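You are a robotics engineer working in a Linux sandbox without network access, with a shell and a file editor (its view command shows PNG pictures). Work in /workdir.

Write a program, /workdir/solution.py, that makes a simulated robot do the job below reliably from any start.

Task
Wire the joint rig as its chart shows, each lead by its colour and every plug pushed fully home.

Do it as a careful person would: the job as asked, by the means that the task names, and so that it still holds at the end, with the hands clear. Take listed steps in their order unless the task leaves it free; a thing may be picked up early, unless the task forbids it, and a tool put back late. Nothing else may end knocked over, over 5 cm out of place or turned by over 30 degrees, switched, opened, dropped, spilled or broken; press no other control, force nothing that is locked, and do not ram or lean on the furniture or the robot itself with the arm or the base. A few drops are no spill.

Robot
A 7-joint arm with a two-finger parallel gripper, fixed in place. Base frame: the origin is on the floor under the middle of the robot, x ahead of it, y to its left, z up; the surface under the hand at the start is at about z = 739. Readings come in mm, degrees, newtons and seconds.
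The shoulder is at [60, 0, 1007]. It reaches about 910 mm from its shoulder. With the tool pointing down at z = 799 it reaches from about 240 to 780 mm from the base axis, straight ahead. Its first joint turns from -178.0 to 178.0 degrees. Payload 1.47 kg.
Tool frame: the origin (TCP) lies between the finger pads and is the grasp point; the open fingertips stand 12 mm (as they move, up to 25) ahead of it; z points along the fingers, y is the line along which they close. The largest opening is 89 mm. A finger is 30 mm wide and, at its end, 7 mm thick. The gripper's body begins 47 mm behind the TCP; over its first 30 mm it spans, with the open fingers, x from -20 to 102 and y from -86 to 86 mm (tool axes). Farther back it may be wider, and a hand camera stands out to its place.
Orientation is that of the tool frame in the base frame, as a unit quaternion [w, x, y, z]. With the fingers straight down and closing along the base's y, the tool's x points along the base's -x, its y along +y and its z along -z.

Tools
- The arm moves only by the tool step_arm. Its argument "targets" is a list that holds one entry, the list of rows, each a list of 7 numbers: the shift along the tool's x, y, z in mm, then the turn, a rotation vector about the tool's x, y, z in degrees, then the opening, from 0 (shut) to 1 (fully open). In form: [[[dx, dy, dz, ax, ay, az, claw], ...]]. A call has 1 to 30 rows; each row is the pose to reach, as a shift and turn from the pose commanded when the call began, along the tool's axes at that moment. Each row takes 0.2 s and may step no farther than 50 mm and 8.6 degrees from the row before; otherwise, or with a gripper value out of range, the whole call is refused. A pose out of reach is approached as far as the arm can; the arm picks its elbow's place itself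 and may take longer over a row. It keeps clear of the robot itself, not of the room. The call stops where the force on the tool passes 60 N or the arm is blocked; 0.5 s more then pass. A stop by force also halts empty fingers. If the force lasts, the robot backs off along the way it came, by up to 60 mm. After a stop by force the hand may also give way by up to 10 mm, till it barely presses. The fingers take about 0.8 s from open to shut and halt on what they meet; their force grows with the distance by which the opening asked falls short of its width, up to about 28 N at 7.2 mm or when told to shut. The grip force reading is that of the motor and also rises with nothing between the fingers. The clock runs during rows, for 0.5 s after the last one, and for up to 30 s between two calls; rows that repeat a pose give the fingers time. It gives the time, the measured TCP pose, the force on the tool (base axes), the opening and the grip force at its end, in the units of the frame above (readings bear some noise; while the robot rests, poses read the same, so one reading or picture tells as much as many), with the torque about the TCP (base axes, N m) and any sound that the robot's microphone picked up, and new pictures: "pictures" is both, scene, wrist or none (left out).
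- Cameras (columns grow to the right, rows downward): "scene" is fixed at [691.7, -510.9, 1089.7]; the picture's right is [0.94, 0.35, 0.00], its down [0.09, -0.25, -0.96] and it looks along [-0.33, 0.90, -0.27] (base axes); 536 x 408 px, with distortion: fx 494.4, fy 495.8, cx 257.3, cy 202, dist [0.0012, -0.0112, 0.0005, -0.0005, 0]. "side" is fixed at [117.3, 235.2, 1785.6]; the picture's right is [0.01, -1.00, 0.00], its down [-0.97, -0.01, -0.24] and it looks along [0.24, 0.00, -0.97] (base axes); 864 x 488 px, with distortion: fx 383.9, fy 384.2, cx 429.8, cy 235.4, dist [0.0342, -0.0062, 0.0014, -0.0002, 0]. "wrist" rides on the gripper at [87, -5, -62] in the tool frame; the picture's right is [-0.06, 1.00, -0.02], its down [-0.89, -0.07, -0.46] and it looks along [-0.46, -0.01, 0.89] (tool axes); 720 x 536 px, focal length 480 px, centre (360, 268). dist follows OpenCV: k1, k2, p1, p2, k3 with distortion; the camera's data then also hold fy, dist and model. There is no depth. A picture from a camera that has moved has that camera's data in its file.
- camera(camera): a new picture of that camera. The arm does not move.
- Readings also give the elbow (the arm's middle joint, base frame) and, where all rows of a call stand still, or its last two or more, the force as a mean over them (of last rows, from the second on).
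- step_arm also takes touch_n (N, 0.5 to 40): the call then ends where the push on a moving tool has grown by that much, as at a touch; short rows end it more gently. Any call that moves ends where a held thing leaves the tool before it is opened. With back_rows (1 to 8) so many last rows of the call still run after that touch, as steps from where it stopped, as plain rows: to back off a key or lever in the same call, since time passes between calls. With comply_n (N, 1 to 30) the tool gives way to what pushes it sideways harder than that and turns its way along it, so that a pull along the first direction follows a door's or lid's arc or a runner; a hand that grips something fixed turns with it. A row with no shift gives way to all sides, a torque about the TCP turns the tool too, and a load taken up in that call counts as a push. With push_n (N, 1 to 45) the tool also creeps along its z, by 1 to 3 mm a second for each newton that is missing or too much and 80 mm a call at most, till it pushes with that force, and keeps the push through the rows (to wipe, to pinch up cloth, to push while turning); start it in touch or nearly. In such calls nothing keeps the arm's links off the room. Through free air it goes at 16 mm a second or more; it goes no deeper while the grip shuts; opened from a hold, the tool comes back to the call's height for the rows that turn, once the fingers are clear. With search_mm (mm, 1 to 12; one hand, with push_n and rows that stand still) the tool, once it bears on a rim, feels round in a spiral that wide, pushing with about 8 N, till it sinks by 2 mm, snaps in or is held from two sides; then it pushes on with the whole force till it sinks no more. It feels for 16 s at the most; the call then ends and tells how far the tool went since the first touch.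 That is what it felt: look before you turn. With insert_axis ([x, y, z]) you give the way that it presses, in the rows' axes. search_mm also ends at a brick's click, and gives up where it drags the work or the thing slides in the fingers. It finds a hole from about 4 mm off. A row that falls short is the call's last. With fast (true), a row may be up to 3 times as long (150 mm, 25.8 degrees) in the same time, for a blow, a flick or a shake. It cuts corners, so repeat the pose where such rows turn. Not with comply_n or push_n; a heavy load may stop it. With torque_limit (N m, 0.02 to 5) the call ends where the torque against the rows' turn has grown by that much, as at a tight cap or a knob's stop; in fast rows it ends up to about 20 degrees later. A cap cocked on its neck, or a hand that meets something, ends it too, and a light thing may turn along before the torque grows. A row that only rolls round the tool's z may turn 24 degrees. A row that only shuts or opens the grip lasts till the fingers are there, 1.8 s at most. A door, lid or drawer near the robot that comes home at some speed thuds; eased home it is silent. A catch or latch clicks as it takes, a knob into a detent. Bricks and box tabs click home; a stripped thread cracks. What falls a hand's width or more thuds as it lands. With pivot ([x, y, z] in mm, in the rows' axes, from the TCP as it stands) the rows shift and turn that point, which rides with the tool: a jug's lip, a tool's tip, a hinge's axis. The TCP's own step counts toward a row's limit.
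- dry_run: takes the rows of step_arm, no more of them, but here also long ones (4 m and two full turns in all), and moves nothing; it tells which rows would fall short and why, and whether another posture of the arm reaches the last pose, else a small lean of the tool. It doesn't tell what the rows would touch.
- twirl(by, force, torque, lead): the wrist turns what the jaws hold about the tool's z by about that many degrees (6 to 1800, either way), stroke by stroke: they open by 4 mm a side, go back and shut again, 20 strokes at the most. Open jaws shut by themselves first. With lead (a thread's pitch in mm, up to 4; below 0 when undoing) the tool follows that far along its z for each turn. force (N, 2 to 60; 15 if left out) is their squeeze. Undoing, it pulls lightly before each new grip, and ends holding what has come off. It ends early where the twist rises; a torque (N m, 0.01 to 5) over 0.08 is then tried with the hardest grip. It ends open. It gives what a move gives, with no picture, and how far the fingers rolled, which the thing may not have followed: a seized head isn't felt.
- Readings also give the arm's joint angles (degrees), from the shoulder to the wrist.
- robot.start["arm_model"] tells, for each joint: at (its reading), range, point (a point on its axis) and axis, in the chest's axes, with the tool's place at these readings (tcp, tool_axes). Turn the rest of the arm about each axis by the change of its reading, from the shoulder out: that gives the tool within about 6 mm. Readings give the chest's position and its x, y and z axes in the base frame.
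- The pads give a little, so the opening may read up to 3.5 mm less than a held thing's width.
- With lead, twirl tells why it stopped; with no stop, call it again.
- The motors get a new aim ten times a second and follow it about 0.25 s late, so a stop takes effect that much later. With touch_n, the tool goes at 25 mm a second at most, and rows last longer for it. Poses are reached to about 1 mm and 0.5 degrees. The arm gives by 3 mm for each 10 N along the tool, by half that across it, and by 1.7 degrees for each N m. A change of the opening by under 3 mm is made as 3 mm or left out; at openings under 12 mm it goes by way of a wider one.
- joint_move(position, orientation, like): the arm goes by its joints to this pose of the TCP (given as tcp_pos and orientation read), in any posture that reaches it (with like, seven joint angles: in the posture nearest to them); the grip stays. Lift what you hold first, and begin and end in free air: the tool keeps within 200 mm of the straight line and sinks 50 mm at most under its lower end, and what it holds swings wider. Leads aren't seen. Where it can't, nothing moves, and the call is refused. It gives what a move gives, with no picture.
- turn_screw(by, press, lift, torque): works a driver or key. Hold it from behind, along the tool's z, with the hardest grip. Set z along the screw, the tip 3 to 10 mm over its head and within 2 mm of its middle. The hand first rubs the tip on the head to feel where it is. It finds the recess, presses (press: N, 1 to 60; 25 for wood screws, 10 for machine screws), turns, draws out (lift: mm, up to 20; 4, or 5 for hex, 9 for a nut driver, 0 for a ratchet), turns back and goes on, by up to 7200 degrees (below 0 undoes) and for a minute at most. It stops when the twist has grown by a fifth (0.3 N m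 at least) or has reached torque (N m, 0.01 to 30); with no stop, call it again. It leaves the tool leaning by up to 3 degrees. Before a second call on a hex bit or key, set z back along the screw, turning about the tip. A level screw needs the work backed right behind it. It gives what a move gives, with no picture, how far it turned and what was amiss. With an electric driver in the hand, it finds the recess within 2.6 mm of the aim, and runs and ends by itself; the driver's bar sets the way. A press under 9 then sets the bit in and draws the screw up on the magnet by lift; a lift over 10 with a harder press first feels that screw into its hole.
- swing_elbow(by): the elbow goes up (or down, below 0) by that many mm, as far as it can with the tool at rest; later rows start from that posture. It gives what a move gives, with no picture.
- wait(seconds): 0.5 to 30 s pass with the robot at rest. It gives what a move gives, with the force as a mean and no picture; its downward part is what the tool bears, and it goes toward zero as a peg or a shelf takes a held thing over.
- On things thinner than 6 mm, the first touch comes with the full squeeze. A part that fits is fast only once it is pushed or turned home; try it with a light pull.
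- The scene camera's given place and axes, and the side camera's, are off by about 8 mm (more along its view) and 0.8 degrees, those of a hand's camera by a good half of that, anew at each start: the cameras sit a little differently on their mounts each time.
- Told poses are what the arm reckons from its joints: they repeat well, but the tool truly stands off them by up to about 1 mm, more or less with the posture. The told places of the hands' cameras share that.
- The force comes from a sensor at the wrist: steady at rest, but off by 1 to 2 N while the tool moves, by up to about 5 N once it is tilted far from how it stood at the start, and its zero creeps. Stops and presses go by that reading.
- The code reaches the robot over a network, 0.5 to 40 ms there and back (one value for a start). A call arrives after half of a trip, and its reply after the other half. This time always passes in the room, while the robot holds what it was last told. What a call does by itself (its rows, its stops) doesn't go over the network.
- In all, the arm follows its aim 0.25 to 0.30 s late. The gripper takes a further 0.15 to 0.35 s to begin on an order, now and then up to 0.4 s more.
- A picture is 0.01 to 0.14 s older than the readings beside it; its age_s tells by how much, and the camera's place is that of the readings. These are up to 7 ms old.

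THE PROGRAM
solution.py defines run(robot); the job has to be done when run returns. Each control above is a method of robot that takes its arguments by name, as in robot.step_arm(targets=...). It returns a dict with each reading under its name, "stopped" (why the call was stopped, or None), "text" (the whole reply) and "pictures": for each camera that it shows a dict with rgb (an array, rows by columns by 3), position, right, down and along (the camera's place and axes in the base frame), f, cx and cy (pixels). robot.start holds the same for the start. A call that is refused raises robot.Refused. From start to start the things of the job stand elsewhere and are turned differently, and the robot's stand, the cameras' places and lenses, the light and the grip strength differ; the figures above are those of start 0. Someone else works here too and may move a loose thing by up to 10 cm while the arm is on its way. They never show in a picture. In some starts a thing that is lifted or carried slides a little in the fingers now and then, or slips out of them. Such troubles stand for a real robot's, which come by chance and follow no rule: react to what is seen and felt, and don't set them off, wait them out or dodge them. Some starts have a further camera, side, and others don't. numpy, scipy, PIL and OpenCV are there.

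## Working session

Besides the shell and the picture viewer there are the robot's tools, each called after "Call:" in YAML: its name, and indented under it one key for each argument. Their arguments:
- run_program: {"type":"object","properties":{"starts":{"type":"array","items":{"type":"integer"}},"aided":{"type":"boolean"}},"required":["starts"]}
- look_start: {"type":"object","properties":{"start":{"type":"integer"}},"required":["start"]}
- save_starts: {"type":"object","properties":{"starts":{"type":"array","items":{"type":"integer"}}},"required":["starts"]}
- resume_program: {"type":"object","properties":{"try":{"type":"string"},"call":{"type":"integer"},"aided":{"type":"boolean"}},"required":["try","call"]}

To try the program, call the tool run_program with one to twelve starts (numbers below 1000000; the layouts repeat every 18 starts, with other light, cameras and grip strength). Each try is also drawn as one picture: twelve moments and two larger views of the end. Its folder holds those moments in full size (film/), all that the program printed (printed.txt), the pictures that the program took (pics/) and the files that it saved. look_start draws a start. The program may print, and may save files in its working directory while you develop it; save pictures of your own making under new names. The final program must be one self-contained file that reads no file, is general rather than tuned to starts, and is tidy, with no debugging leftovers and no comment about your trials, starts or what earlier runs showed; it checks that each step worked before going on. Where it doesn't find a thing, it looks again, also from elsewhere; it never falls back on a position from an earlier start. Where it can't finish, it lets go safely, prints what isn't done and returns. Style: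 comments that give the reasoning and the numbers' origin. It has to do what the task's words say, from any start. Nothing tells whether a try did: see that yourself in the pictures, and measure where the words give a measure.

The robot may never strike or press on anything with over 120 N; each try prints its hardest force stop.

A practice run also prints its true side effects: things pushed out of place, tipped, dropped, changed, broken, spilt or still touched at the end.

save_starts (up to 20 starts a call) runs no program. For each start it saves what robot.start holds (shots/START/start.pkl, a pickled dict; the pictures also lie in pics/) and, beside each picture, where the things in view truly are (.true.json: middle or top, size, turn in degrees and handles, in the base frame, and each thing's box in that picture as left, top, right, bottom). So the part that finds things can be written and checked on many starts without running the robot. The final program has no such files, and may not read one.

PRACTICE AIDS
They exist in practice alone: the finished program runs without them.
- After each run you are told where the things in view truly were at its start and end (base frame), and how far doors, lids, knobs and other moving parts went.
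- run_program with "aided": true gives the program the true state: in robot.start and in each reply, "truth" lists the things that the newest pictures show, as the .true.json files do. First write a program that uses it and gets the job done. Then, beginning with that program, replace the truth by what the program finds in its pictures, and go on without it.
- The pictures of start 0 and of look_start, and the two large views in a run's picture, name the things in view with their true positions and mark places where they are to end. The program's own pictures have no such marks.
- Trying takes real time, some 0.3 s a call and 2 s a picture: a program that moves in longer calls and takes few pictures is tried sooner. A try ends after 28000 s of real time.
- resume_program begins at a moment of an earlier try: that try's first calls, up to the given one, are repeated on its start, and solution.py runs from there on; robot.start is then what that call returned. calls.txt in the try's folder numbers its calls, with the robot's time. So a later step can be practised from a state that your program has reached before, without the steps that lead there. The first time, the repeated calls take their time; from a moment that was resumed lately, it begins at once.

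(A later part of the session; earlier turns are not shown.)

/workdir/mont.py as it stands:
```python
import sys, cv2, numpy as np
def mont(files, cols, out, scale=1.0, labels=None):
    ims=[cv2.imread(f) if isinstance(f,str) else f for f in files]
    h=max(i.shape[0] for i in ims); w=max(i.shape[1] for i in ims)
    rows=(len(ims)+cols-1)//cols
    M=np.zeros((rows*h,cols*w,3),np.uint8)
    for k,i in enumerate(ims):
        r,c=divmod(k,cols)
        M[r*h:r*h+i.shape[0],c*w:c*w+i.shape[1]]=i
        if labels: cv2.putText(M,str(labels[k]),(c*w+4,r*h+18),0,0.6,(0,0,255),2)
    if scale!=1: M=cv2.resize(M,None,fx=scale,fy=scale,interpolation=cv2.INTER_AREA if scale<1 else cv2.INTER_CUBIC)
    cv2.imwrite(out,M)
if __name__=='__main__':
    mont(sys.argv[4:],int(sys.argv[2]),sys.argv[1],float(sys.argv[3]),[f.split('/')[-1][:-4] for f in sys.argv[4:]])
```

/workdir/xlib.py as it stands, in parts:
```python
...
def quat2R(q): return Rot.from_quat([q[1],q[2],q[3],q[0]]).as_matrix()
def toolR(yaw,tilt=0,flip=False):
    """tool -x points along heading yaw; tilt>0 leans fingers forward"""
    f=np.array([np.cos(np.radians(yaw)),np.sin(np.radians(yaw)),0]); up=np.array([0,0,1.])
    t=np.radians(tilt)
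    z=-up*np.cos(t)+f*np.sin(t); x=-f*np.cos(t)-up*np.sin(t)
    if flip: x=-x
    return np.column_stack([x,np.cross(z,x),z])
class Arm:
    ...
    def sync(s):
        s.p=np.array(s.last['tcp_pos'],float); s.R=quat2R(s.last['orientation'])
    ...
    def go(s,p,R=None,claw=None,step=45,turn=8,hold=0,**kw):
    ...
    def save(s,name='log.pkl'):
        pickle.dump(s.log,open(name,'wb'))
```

View /workdir/v/a.png

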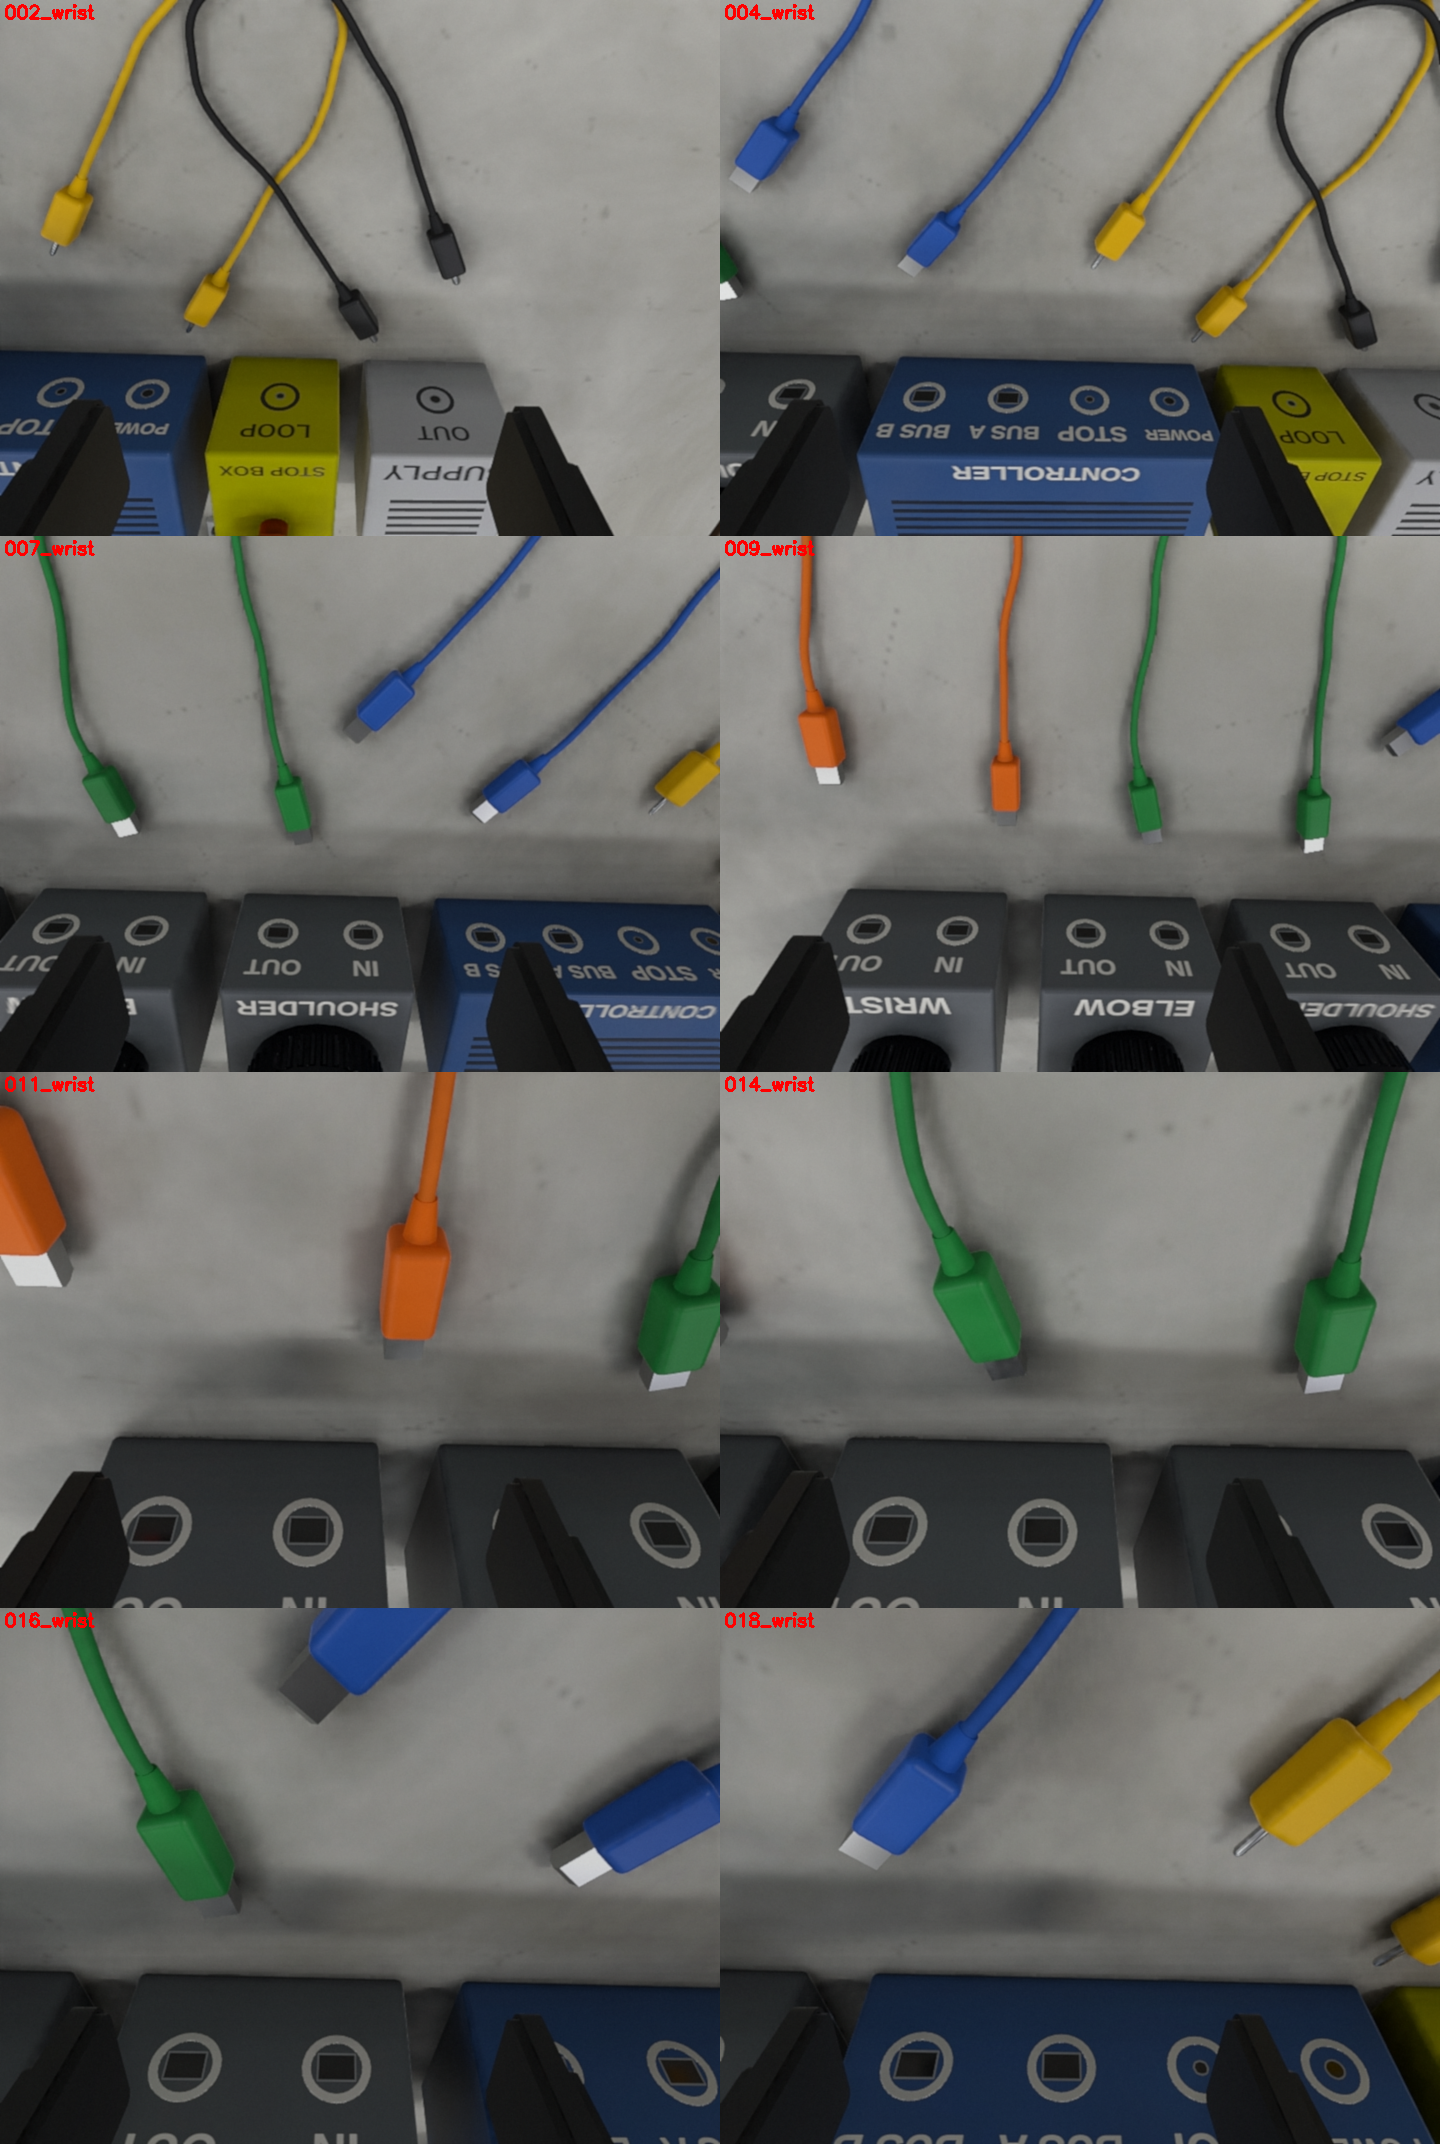

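```bash
cd /workdir && python3 mont.py v/a.png 2 1 runs/003_start2/pics/027_wrist.png runs/003_start2/pics/030_wrist.png runs/003_start2/pics/023_scene.png runs/003_start2/pics/031_scene.png; ls runs/003_start2/film
```

```text
00_0s.png
01_6s.png
02_6s.png
03_12s.png
04_12s.png
05_17s.png
06_17s.png
07_24s.png
08_24s.png
09_24s.png
10_24s.png
11_24s.png
```

View /workdir/v/a.png

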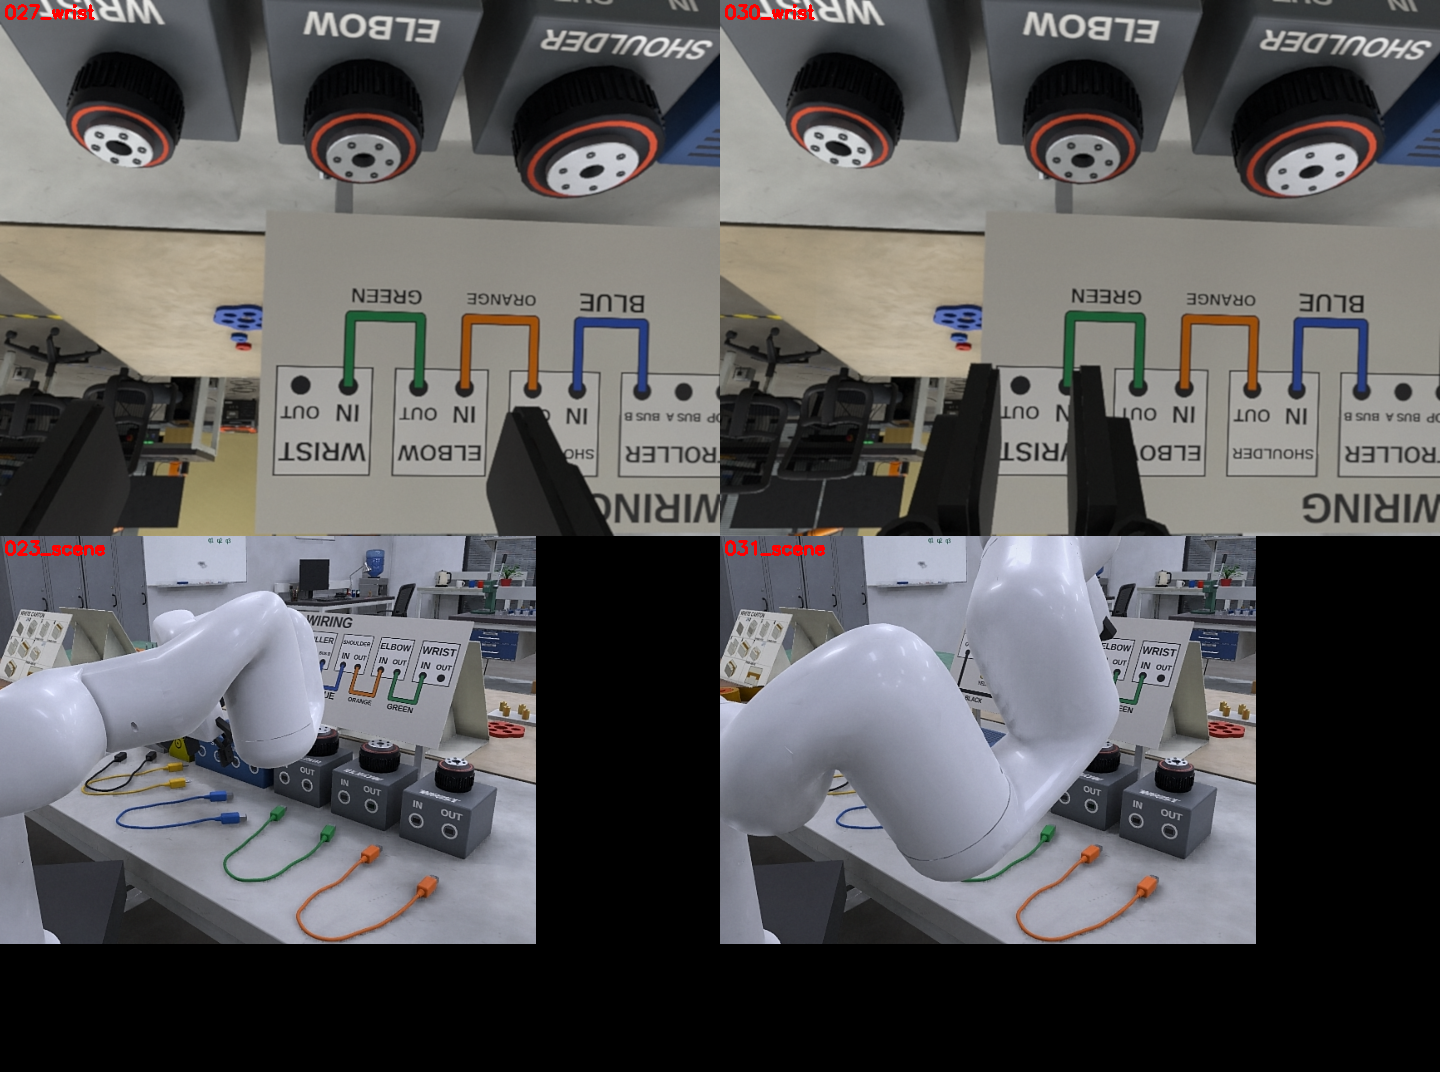

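View /workdir/runs/003_start2/film.png

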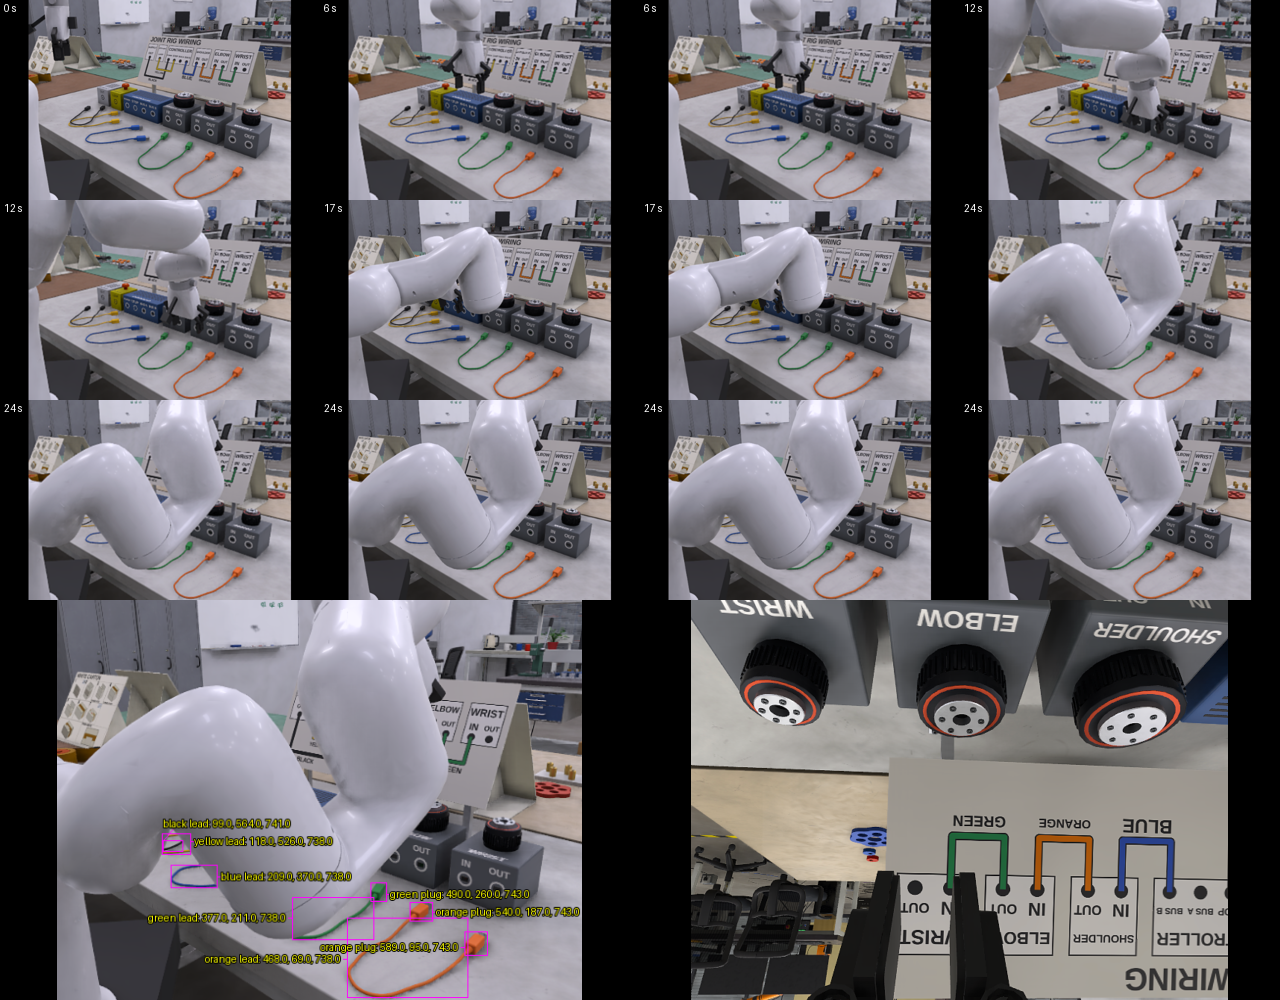

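Call:
save_starts:
  starts: [18,19,20,21,22,23,38,56,74,1001,2002,3003,4004,50005,60006,700007,800008,900009]

```text
shots/18: start.pkl, pics/000_scene.true.json, pics/000_wrist.true.json, pics/000_side.true.json
shots/19: start.pkl, pics/000_scene.true.json, pics/000_wrist.true.json, pics/000_side.true.json
shots/20: start.pkl, pics/000_scene.true.json, pics/000_wrist.true.json, pics/000_side.true.json
shots/21: start.pkl, pics/000_scene.true.json, pics/000_wrist.true.json, pics/000_side.true.json
shots/22: start.pkl, pics/000_scene.true.json, pics/000_wrist.true.json, pics/000_side.true.json
shots/23: start.pkl, pics/000_scene.true.json, pics/000_wrist.true.json, pics/000_side.true.json
shots/38: start.pkl, pics/000_scene.true.json, pics/000_wrist.true.json, pics/000_side.true.json
shots/56: start.pkl, pics/000_scene.true.json, pics/000_wrist.true.json, pics/000_side.true.json
shots/74: start.pkl, pics/000_scene.true.json, pics/000_wrist.true.json, pics/000_side.true.json
shots/1001: start.pkl, pics/000_scene.true.json, pics/000_wrist.true.json, pics/000_side.true.json
shots/2002: start.pkl, pics/000_scene.true.json, pics/000_wrist.true.json, pics/000_side.true.json
shots/3003: start.pkl, pics/000_scene.true.json, pics/000_wrist.true.json, pics/000_side.true.json
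shots/4004: start.pkl, pics/000_scene.true.json, pics/000_wrist.true.json, pics/000_side.true.json
shots/50005: start.pkl, pics/000_scene.true.json, pics/000_wrist.true.json, pics/000_side.true.json
shots/60006: start.pkl, pics/000_scene.true.json, pics/000_wrist.true.json, pics/000_side.true.json
shots/700007: start.pkl, pics/000_scene.true.json, pics/000_wrist.true.json, pics/000_side.true.json
shots/800008: start.pkl, pics/000_scene.true.json, pics/000_wrist.true.json, pics/000_side.true.json
shots/900009: start.pkl, pics/000_scene.true.json, pics/000_wrist.true.json, pics/000_side.true.json
```

```bash
cd /workdir && python3 -c "
from mont import *
r=[18, 19, 20, 21, 22, 23, 38, 56, 74, 1001, 2002, 3003, 4004, 50005, 60006, 700007, 800008, 900009]
import os
mont([f'shots/{i}/pics/000_side.png' if os.path.exists(f'shots/{i}/pics/000_side.png') else f'shots/{i}/pics/000_scene.png' for i in r],3,'v/a.png',0.75,r)
"
```

```text
(no output)
```

View /workdir/v/a.png

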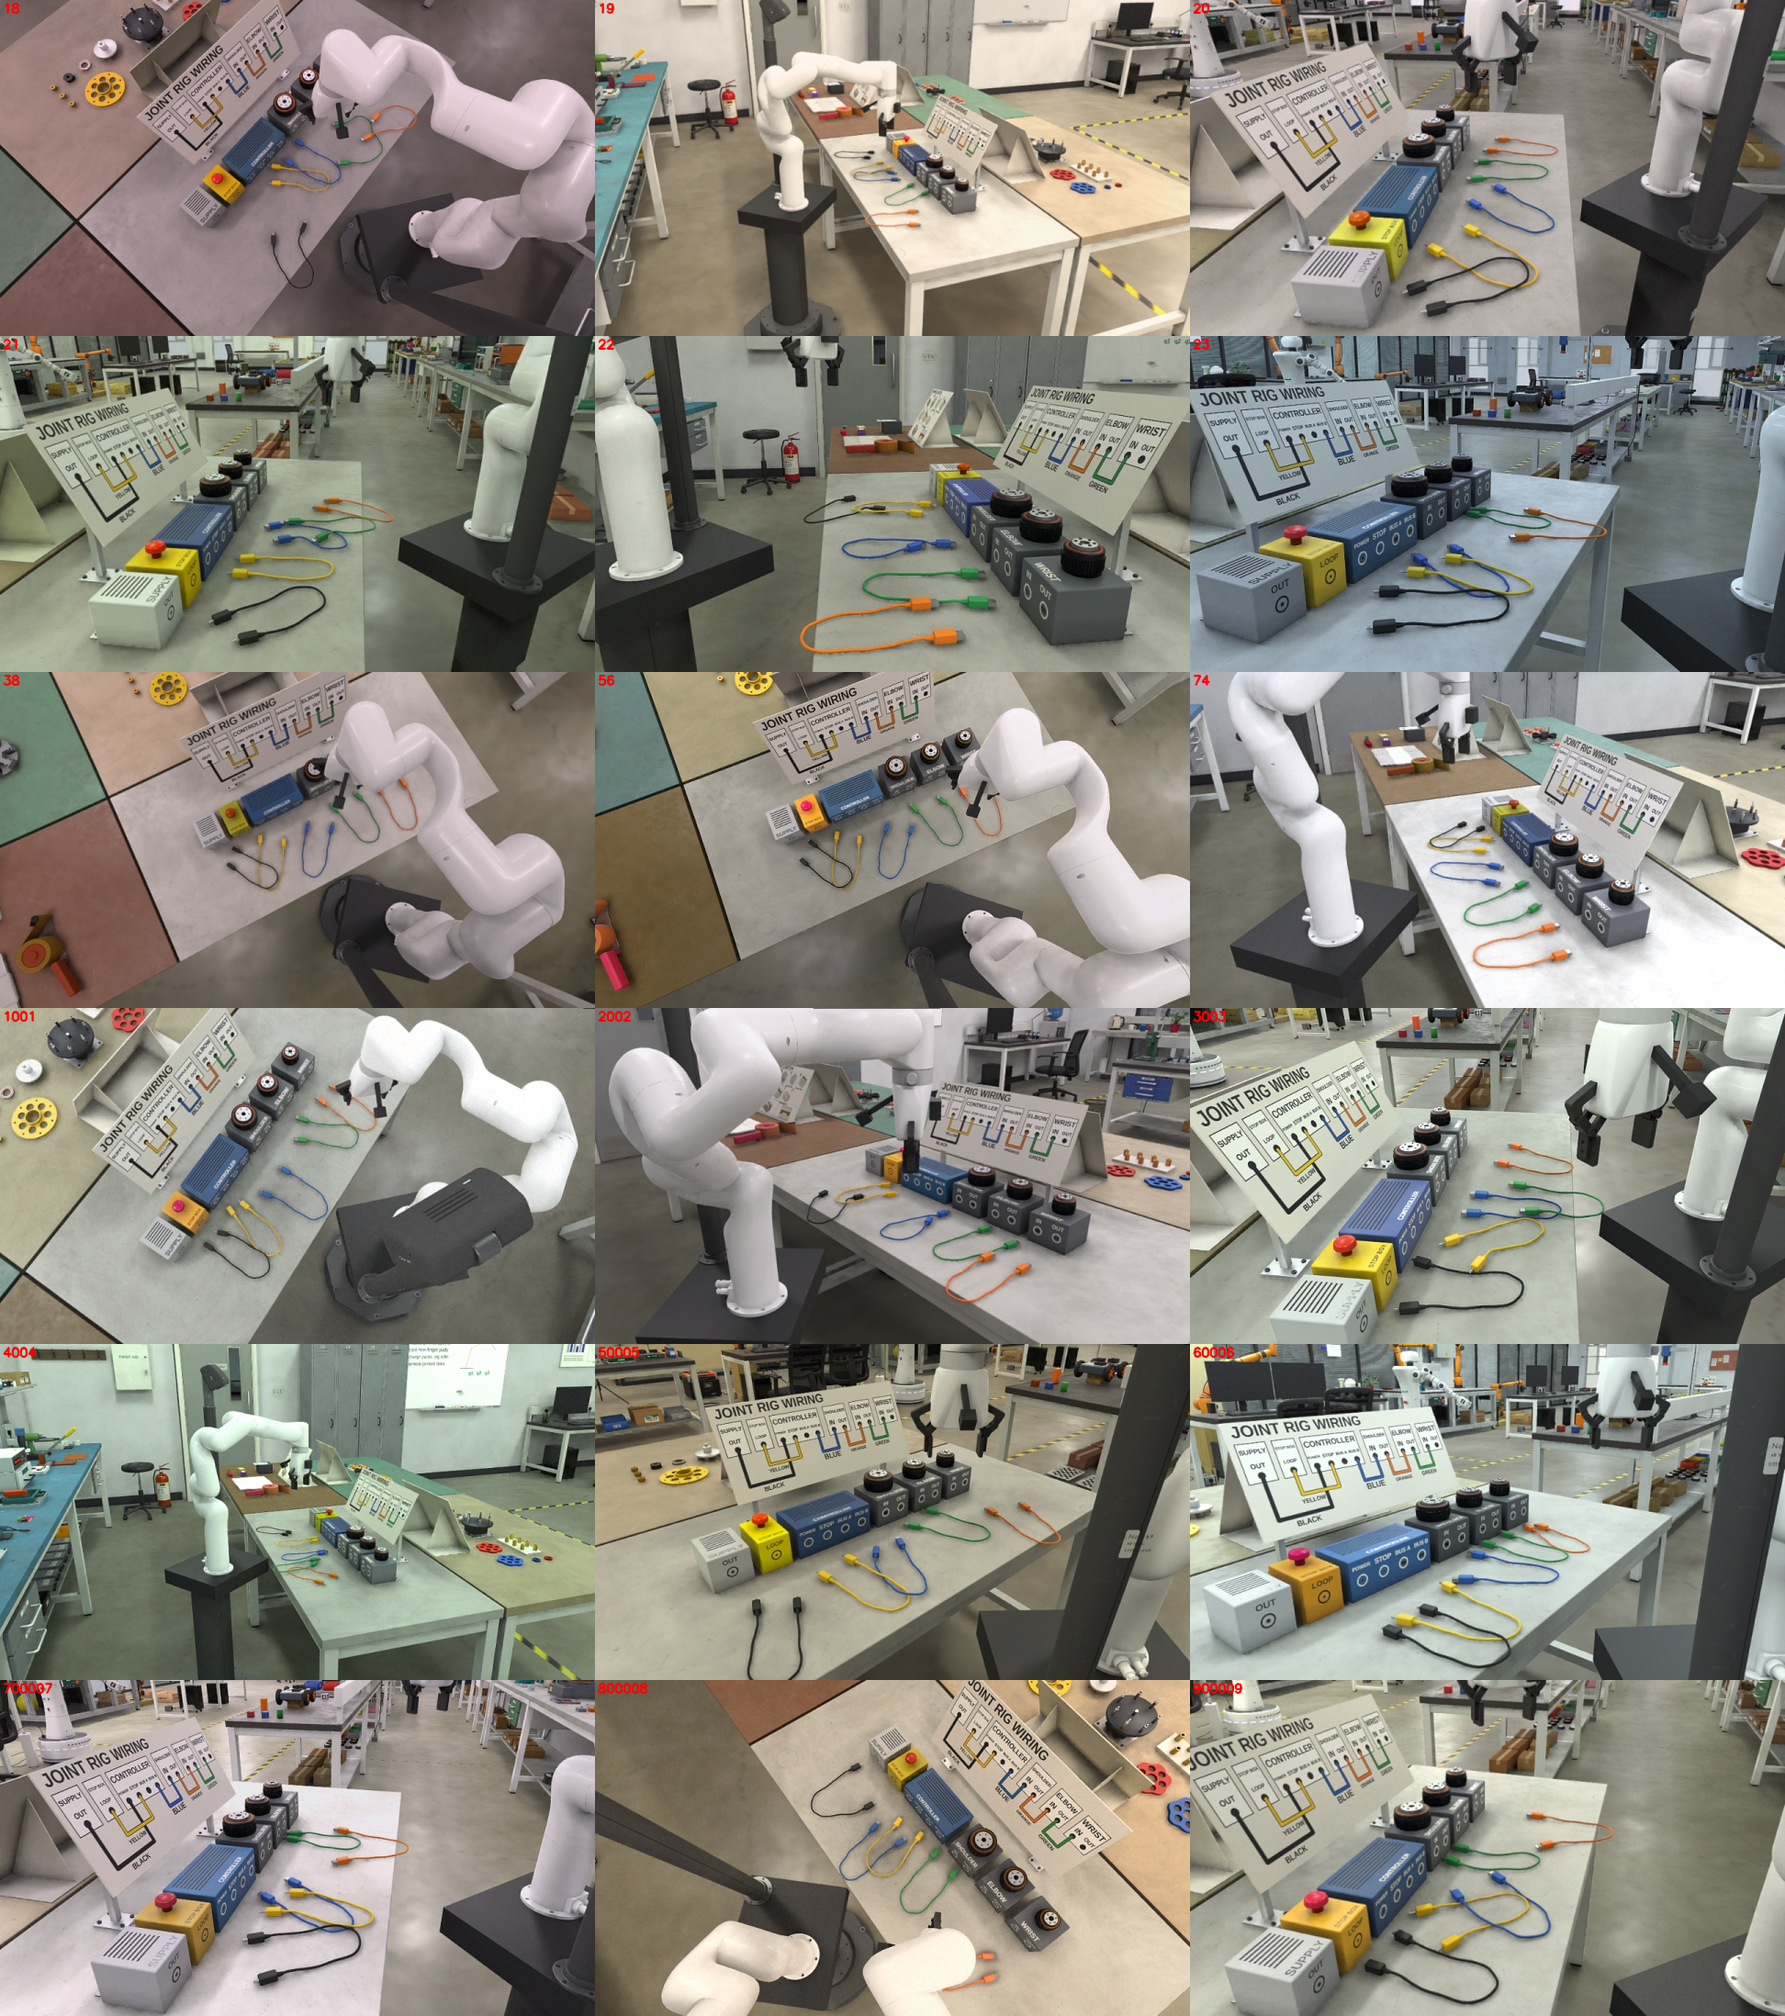

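```bash
cd /workdir && cat >> xlib.py <<'E'
from scipy.optimize import least_squares
class Kin:
    def __init__(s,start):
        m=start['arm_model']; C=np.array(start['chest axes']).T; o=np.array(start['chest position'])
        s.at=np.array(m['at']); s.lo,s.hi=np.array(m['range']).T
        s.pt=np.array(m['point'])@C.T+o; s.ax=np.array(m['axis'])@C.T; s.ax/=np.linalg.norm(s.ax,axis=1)[:,None]
        s.tcp=C@np.array(m['tcp'])+o; s.R0=C@np.array(m['tool_axes']).T
    def fk(s,q):
        Rs=Rot.from_rotvec(s.ax*np.radians(q-s.at)[:,None]).as_matrix()
        R=np.eye(3); t=np.zeros(3); pts=[]
        for Ri,p in zip(Rs,s.pt):
            pts.append(R@p+t); t=t+R@(p-Ri@p); R=R@Ri
        return R@s.tcp+t,R@s.R0,np.array(pts)
    def ik(s,p,R,side,margin=15):
        b=np.degrees(np.arctan2(p[1]-s.pt[0][1],p[0]-s.pt[0][0]))
        lo=s.lo+8; hi=s.hi-8; lo[6]=s.lo[6]+margin; hi[6]=s.hi[6]-margin
        q0=np.array([b+side*15,20,-side*15,100,0,70,side*140.])
        def f(q):
            P,Q,_=s.fk(q)
            return np.r_[P-p,300*Rot.from_matrix(R.T@Q).as_rotvec(),0.003*q[2],0.01*q[4]]
        r=least_squares(f,q0,bounds=(lo,hi),max_nfev=100)
        return r.x,np.linalg.norm(r.fun[:6])
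def jump(A,K,p,R,side=None):
    c=[K.ik(p,R,sd) for sd in ([side] if side else (-1,1))]
    q,e=min(c,key=lambda x:x[1]*20+abs(x[0][4]))
    qq=Rot.from_matrix(R).as_quat()
    try:
        A.last=A.r.joint_move(position=[*map(float,p)],orientation=[float(qq[3]),*map(float,qq[:3])],like=[*map(float,q)])
    except A.r.Refused as ex:
        print('refused',ex); return
    A.sync()
    print('jump',np.round(p,1),'like',np.round(q),round(e,1),'got',A.last['joint angles'],'err',np.round(A.p-p,1),np.round(np.degrees(Rot.from_matrix(R.T@A.R).as_rotvec()),2),'t',A.last['time'],A.last['stopped'])
def snap(A,cam='wrist'):
    r=A.r.camera(camera=cam); r['read']={k:v for k,v in A.last.items() if k!='pictures'}; A.log.append(r); return r
E
cat xlib.py > solution.py; cat >> solution.py <<'E'
def run(robot):
    import time
    A=Arm(robot); K=Kin(robot.start); yaw=41.5
    n=np.array([np.cos(np.radians(yaw)),np.sin(np.radians(yaw)),0]); e=np.array([n[1],-n[0],0]); up=np.array([0,0,1.])
    O=np.array([409,477,735.])
    t0=time.time()
    for u,d,h,dy,tl in [(-320,110,110,0,30),(-250,120,130,35,25),(-200,100,110,0,35),(-80,100,110,0,35),(-80,120,130,-35,20),(60,100,110,0,35),(60,120,130,35,20),(200,100,110,0,35),(330,100,110,0,35),(250,120,130,-35,20),(250,120,200,0,5),(0,120,200,0,5),(-250,120,200,0,5),(-150,200,250,0,40),(150,200,250,0,40)]:
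        jump(A,K,O+e*u-n*d+up*h,toolR(yaw+dy,tl))
        A.last=robot.wait(seconds=0.5); print('   after',A.last['tcp_pos'],A.p)
        snap(A)
    print(A.last['text'])
    jump(A,K,np.array([350,-50,1000.]),toolR(-8,0))
    A.go(A.p,claw=0.2,hold=7); snap(A,'scene')
    A.go(A.p,toolR(-98,0),hold=2); snap(A,'scene')
    A.go(A.p,claw=0.4,hold=7); snap(A,'scene')
    A.save()
    print(time.time()-t0)
E
python3 - <<'E'
import pickle,time
exec(open('xlib.py').read())
s=pickle.load(open('shots/2/start.pkl','rb')); K=Kin(s)
print(K.fk(np.array([129.7, -83.2, -62.7, 122.8, -88.6, 79.8, -145.3]))[:2], quat2R([0.28, -0.338, 0.892, 0.107]))
yaw=41.5
n=np.array([np.cos(np.radians(yaw)),np.sin(np.radians(yaw)),0]); e=np.array([n[1],-n[0],0]); up=np.array([0,0,1.])
O=np.array([409,477,735.])
t=time.time()
for u in (-380,-250,-100,0,100,250,350):
  for sd in(-1,1):
    q,er=K.ik(O+e*u-n*20+up*47,toolR(yaw,12),sd); print(u,sd,np.round(q),round(er,1),np.round(K.fk(q)[2][3]))
print(time.time()-t)
E
```

```text
(array([ 533.08687487,  260.91503083, 1035.00411078]), array([[-0.61505135, -0.66214935,  0.42810171],
       [-0.54230493,  0.74937122,  0.37993241],
       [-0.5723792 ,  0.00151631, -0.81998842]])) [[-0.61461835 -0.66307313  0.42729183]
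 [-0.543204    0.7485529   0.3802604 ]
 [-0.57199099  0.00160839 -0.82025832]]
-380 -1 [  89.   70.   -8.   41.   -1.   61. -134.] 0.0 [  72.  293. 1060.]
-380 1 [126.  73. -66.  86.  90.  51. 160.] 133.3 [ -68.  260. 1073.]
-250 -1 [  84.   46.   -9.   85.   -1.   40. -143.] 0.0 [  92.  244. 1174.]
-250 1 [128.  78. -78.  95.  90.  64. 160.] 73.8 [ -76.  260. 1058.]
-100 -1 [  70.   33.   -6.  108.   -4.   28. -153.] 0.0 [ 135.  189. 1225.]
-100 1 [125.  85. -86. 102.  90.  74. 160.] 4.0 [ -63.  270. 1031.]
0 -1 [  53.   28.    2.  116.   -8.   24. -160.] 0.0 [ 170.  148. 1241.]
0 1 [103.  43. -52. 112.  52.  36. 160.] 0.0 [  49.  227. 1199.]
100 -1 [  23.   28.   21.  119.  -24.   24. -160.] 0.0 [ 220.   87. 1242.]
100 1 [ 76.  31. -32. 118.  33.  27. 160.] 0.0 [ 131.  177. 1236.]
250 -1 [ -20.   43.   51.  113.  -51.   36. -160.] 0.0 [ 284.  -37. 1200.]
250 1 [ 31.  28.  -2. 116.   9.  24. 160.] 0.0 [ 219.   92. 1241.]
350 -1 [ -42.   85.   86.  102.  -90.   74. -160.] 3.0 [ 313. -155. 1031.]
350 1 [ 11.  33.   8. 108.   1.  28. 155.] 0.0 [ 258.   45. 1225.]
0.47367024421691895
```

Call:
run_program:
  starts: [2]
  aided: true

```text
start 2: the program ran to its end; ended at 80 s after 52 calls; force stops 0; side effects: none; picture: runs/005_start2/film.png
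truly, at the start (base frame, mm): black lead middle [99.0, 564.0, 741.0]; black plug middle [100.0, 680.0, 743.0], turned -23.0 degrees; black plug middle [170.0, 675.0, 743.0], turned -17.0 degrees; yellow lead middle [118.0, 526.0, 738.0]; yellow plug middle [234.0, 594.0, 743.0], turned -78.0 degrees; yellow plug middle [242.0, 503.0, 743.0], turned -78.0 degrees; blue lead middle [209.0, 370.0, 738.0]; blue plug middle [321.0, 426.0, 743.0], turned -89.0 degrees; blue plug middle [338.0, 331.0, 743.0], turned -89.0 degrees; orange lead middle [468.0, 69.0, 738.0]; orange plug middle [540.0, 187.0, 743.0], turned -47.0 degrees; orange plug middle [589.0, 95.0, 743.0], turned -48.0 degrees; green lead middle [377.0, 211.0, 738.0]; green plug middle [420.0, 343.0, 743.0], turned -34.0 degrees; green plug middle [490.0, 260.0, 743.0], turned -32.0 degrees
truly, at the end (base frame, mm): black lead middle [99.0, 564.0, 741.0]; black plug middle [100.0, 680.0, 743.0], turned -23.0 degrees; black plug middle [170.0, 675.0, 743.0], turned -17.0 degrees; yellow lead middle [118.0, 526.0, 738.0]; yellow plug middle [234.0, 594.0, 743.0], turned -78.0 degrees; yellow plug middle [242.0, 503.0, 743.0], turned -78.0 degrees; blue lead middle [209.0, 370.0, 738.0]; blue plug middle [321.0, 426.0, 743.0], turned -89.0 degrees; blue plug middle [338.0, 331.0, 743.0], turned -89.0 degrees; orange lead middle [468.0, 69.0, 738.0]; orange plug middle [540.0, 187.0, 743.0], turned -47.0 degrees; orange plug middle [589.0, 95.0, 743.0], turned -48.0 degrees; green lead middle [377.0, 211.0, 738.0]; green plug middle [420.0, 343.0, 743.0], turned -34.0 degrees; green plug middle [490.0, 260.0, 743.0], turned -32.0 degrees
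45. ] like [-36.  17.  58. 139.  51.  -1. 103.] 0.0 got [-34.5, 17.0, 56.7, 138.2, 54.1, -0.5, 101.1] err [ 0.6 -0.4 -0.4] [ 0.19 -0.02 -0.06] t 35.2 None
   after [553.3, 163.3, 844.6] [553.4 163.2 844.6]
jump [484.8 210.2 865. ] like [  31.    0.   -4.  142.  -20.   20. -142.] 0.0 got [12.8, 0.3, 14.0, 142.0, -20.5, 19.7, -141.5] err [0.  0.6 0.2] [-0.26 -0.2  -0.09] t 41.8 None
   after [484.7, 210.7, 865.1] [484.8 210.8 865.2]
jump [484.8 210.2 935. ] like [121.   5. -97. 124.   8.  52. 159.] 0.0 got [117.5, 9.5, -94.0, 124.0, 13.6, 52.7, 154.5] err [ 0.  -0.2  0.1] [0.28 0.08 0.12] t 49.4 None
   after [484.8, 210.0, 935.0] [484.8 210.  935.1]
jump [319.1 397.5 935. ] like [ -37.    5.   96.  124.   -8.   52. -159.] 0.0 got [-33.7, 7.4, 93.1, 123.9, -11.6, 52.4, -155.8] err [-0.2  0.  -0.6] [ 0.27  0.08 -0.13] t 57.2 None
   after [319.0, 397.5, 934.5] [318.9 397.5 934.4]
jump [153.5 584.7 935. ] like [  87.   22.   -6.   94.   -1.   60. -139.] 0.0 got [83.8, 22.1, -2.1, 94.2, -2.8, 60.0, -138.2] err [ 0.1 -0.   0.1] [0.13 0.15 0.13] t 61.4 None
   after [153.7, 584.7, 935.1] [153.6 584.7 935.1]
jump [159.8 456.8 985. ] like [  29.  -29.   54.  146.   -9.   22. -128.] 0.0 got [30.3, -28.8, 52.8, 145.8, -10.9, 22.2, -127.0] err [ 0.7 -0.6 -0.4] [-0.05 -0.17 -0.02] t 64.6 None
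   after [160.2, 456.6, 984.9] [160.5 456.2 984.6]
jump [358.6 232.1 985. ] like [ 33. -44.   8. 167.  22.  17. 160.] 0.0 got [32.4, -43.8, 7.9, 167.3, 21.4, 17.3, 160.5] err [-0.  -0.2  0.2] [0.14 0.16 0.11] t 72.0 None
   after [358.6, 232.0, 985.1] [358.6 231.9 985.2]
time: 73.0
tcp_pos: [358.6, 232.0, 985.1]
orientation: [0.319, -0.333, 0.879, 0.12]
contact_force: [-0.5, 0.3, 0.1]
mean force: [-0.33, 0.29, 0.14]
wrist_torque: [-0.05, -0.03, -0.05]
gripper_width: 88.9
grasp_force: 0.1
joint angles: [32.4, -43.8, 8.0, 167.3, 21.4, 17.4, 160.4]
elbow: [-83.9, -82.0, 1253.9]
chest position: [-0.0, -0.1, 1006.9]
chest axes: [[1.0, 0.0, 0.0], [0.0, 1.0, 0.0], [0.0, 0.0, 1.0]]
refused it found no way there; nothing moved
go [358.6 231.9 985.2] err [0.  0.1 0. ] [-0.05 -0.02 -0.14] F [-0.4, 0.3, 0.1] w 17.6 t 76.0 None [32.4, -43.8, 8.0, 167.3, 21.4, 17.4, 160.4]
go [358.6 231.9 985.2] err [ 0.2  0.1 -0.5] [ -38.97  -14.19 -107.08] F [-0.1, 0.4, -0.1] w 17.6 t 77.4 None [3.2, -51.2, 40.5, 160.9, 45.7, 32.1, 175.0]
go [358.6 231.9 985.2] err [ 0.2  0.2 -0.4] [ -39.06  -14.09 -107.19] F [-0.1, 0.6, -0.2] w 35.5 t 80.2 None [3.3, -51.1, 40.4, 161.0, 45.6, 32.1, 175.1]
55.010993003845215
```

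```bash
cd /workdir && head -20 runs/005_start2/printed.txt | cut -c1-220; python3 mont.py v/a.png 4 0.6 $(ls runs/005_start2/pics/*wrist.png | sed -n 2,16p) $(ls runs/005_start2/pics/*scene.png | tail -1)
```

```text
refused it found no way there; nothing moved
   after [81.0, 394.0, 1037.3] [  81.1  394.  1037.3]
jump [153.5 584.7 865. ] like [  66.   19.   14.  122.  -20.   16. -160.] 0.0 got [64.0, 18.8, 16.4, 121.5, -21.9, 16.4, -158.5] err [-0.2 -0.4 -0.7] [-0.04  0.01 -0.19] t 3.3 None
   after [153.5, 584.7, 864.8] [153.3 584.3 864.3]
jump [201.6 560.5 845. ] like [ 118.   24.  -42.  125.  -35.   11. -106.] 0.1 got [113.7, 23.1, -37.7, 124.7, -39.8, 11.9, -102.6] err [-0.3  0.4 -0.2] [-0.06  0.26 -0.1 ] t 6.3 None
   after [201.5, 560.9, 844.7] [201.3 560.9 844.8]
jump [281.1 470.7 845. ] like [ 117.   17.  -56.  138.  -55.    0. -100.] 0.0 got [114.9, 16.0, -54.0, 137.4, -58.3, 0.9, -97.6] err [ 0.1 -0.7  0.1] [-0.02 -0.    0.11] t 8.6 None
   after [281.5, 471.0, 845.1] [281.2 470.  845.1]
jump [266.1 457.4 865. ] like [ 115.   13.  -45.  128.  -16.   36. -103.] 0.0 got [109.7, 11.6, -39.4, 127.7, -18.6, 35.8, -100.7] err [-0.2  0.2 -0.1] [-0.24 -0.09  0.02] t 11.3 None
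   after [265.9, 457.6, 865.0] [265.9 457.6 864.9]
jump [373.9 365.8 845. ] like [ 83.   8. -23. 150.  38. -13. 160.] 0.0 got [75.2, 7.6, -14.5, 149.5, 42.8, -13.9, 155.1] err [-0.6 -0.  -0.7] [ 0.01 -0.23 -0.05] t 18.2 None
   after [373.7, 365.5, 844.5] [373.3 365.8 844.3]
jump [358.9 352.5 865. ] like [ 61.  -1. -13. 143.  24.  22. 131.] 0.0 got [68.6, -1.3, -20.1, 143.1, 24.3, 22.0, 130.5] err [-0.4  0.2  0. ] [-0.04 -0.1  -0.21] t 20.7 None
   after [358.8, 352.5, 864.5] [358.5 352.7 865. ]
jump [466.6 260.9 845. ] like [  -6.    8.   27.  150.  -39.  -13. -160.] 0.0 got [-6.3, 8.1, 28.3, 149.6, -39.0, -12.4, -160.0] err [ 0.2 -0.1  0.3] [0.19 0.2  0.2 ] t 28.2 None
   after [466.8, 260.9, 845.2] [466.8 260.8 845.3]
jump [552.8 163.6 845. ] like [-36.  17.  58. 139.  51.  -1. 103.] 0.0 got [-34.5, 17.0, 56.7, 138.2, 54.1, -0.5, 101.1] err [ 0.6 -0.4 -0.4] [ 0.19 -0.02 -0.06] t 35.2 None
   after [553.3, 163.3, 844.6] [553.4 163.2 844.6]
jump [484.8 210.2 865. ] like [  31.    0.   -4.  142.  -20.   20. -142.] 0.0 got [12.8, 0.3, 14.0, 142.0, -20.5, 19.7, -141.5] err [0.  0.6 0.2] [-0.26 -0.2  -0.09] t 41.8 None
   after [484.7, 210.7, 865.1] [484.8 210.8 865.2]
```

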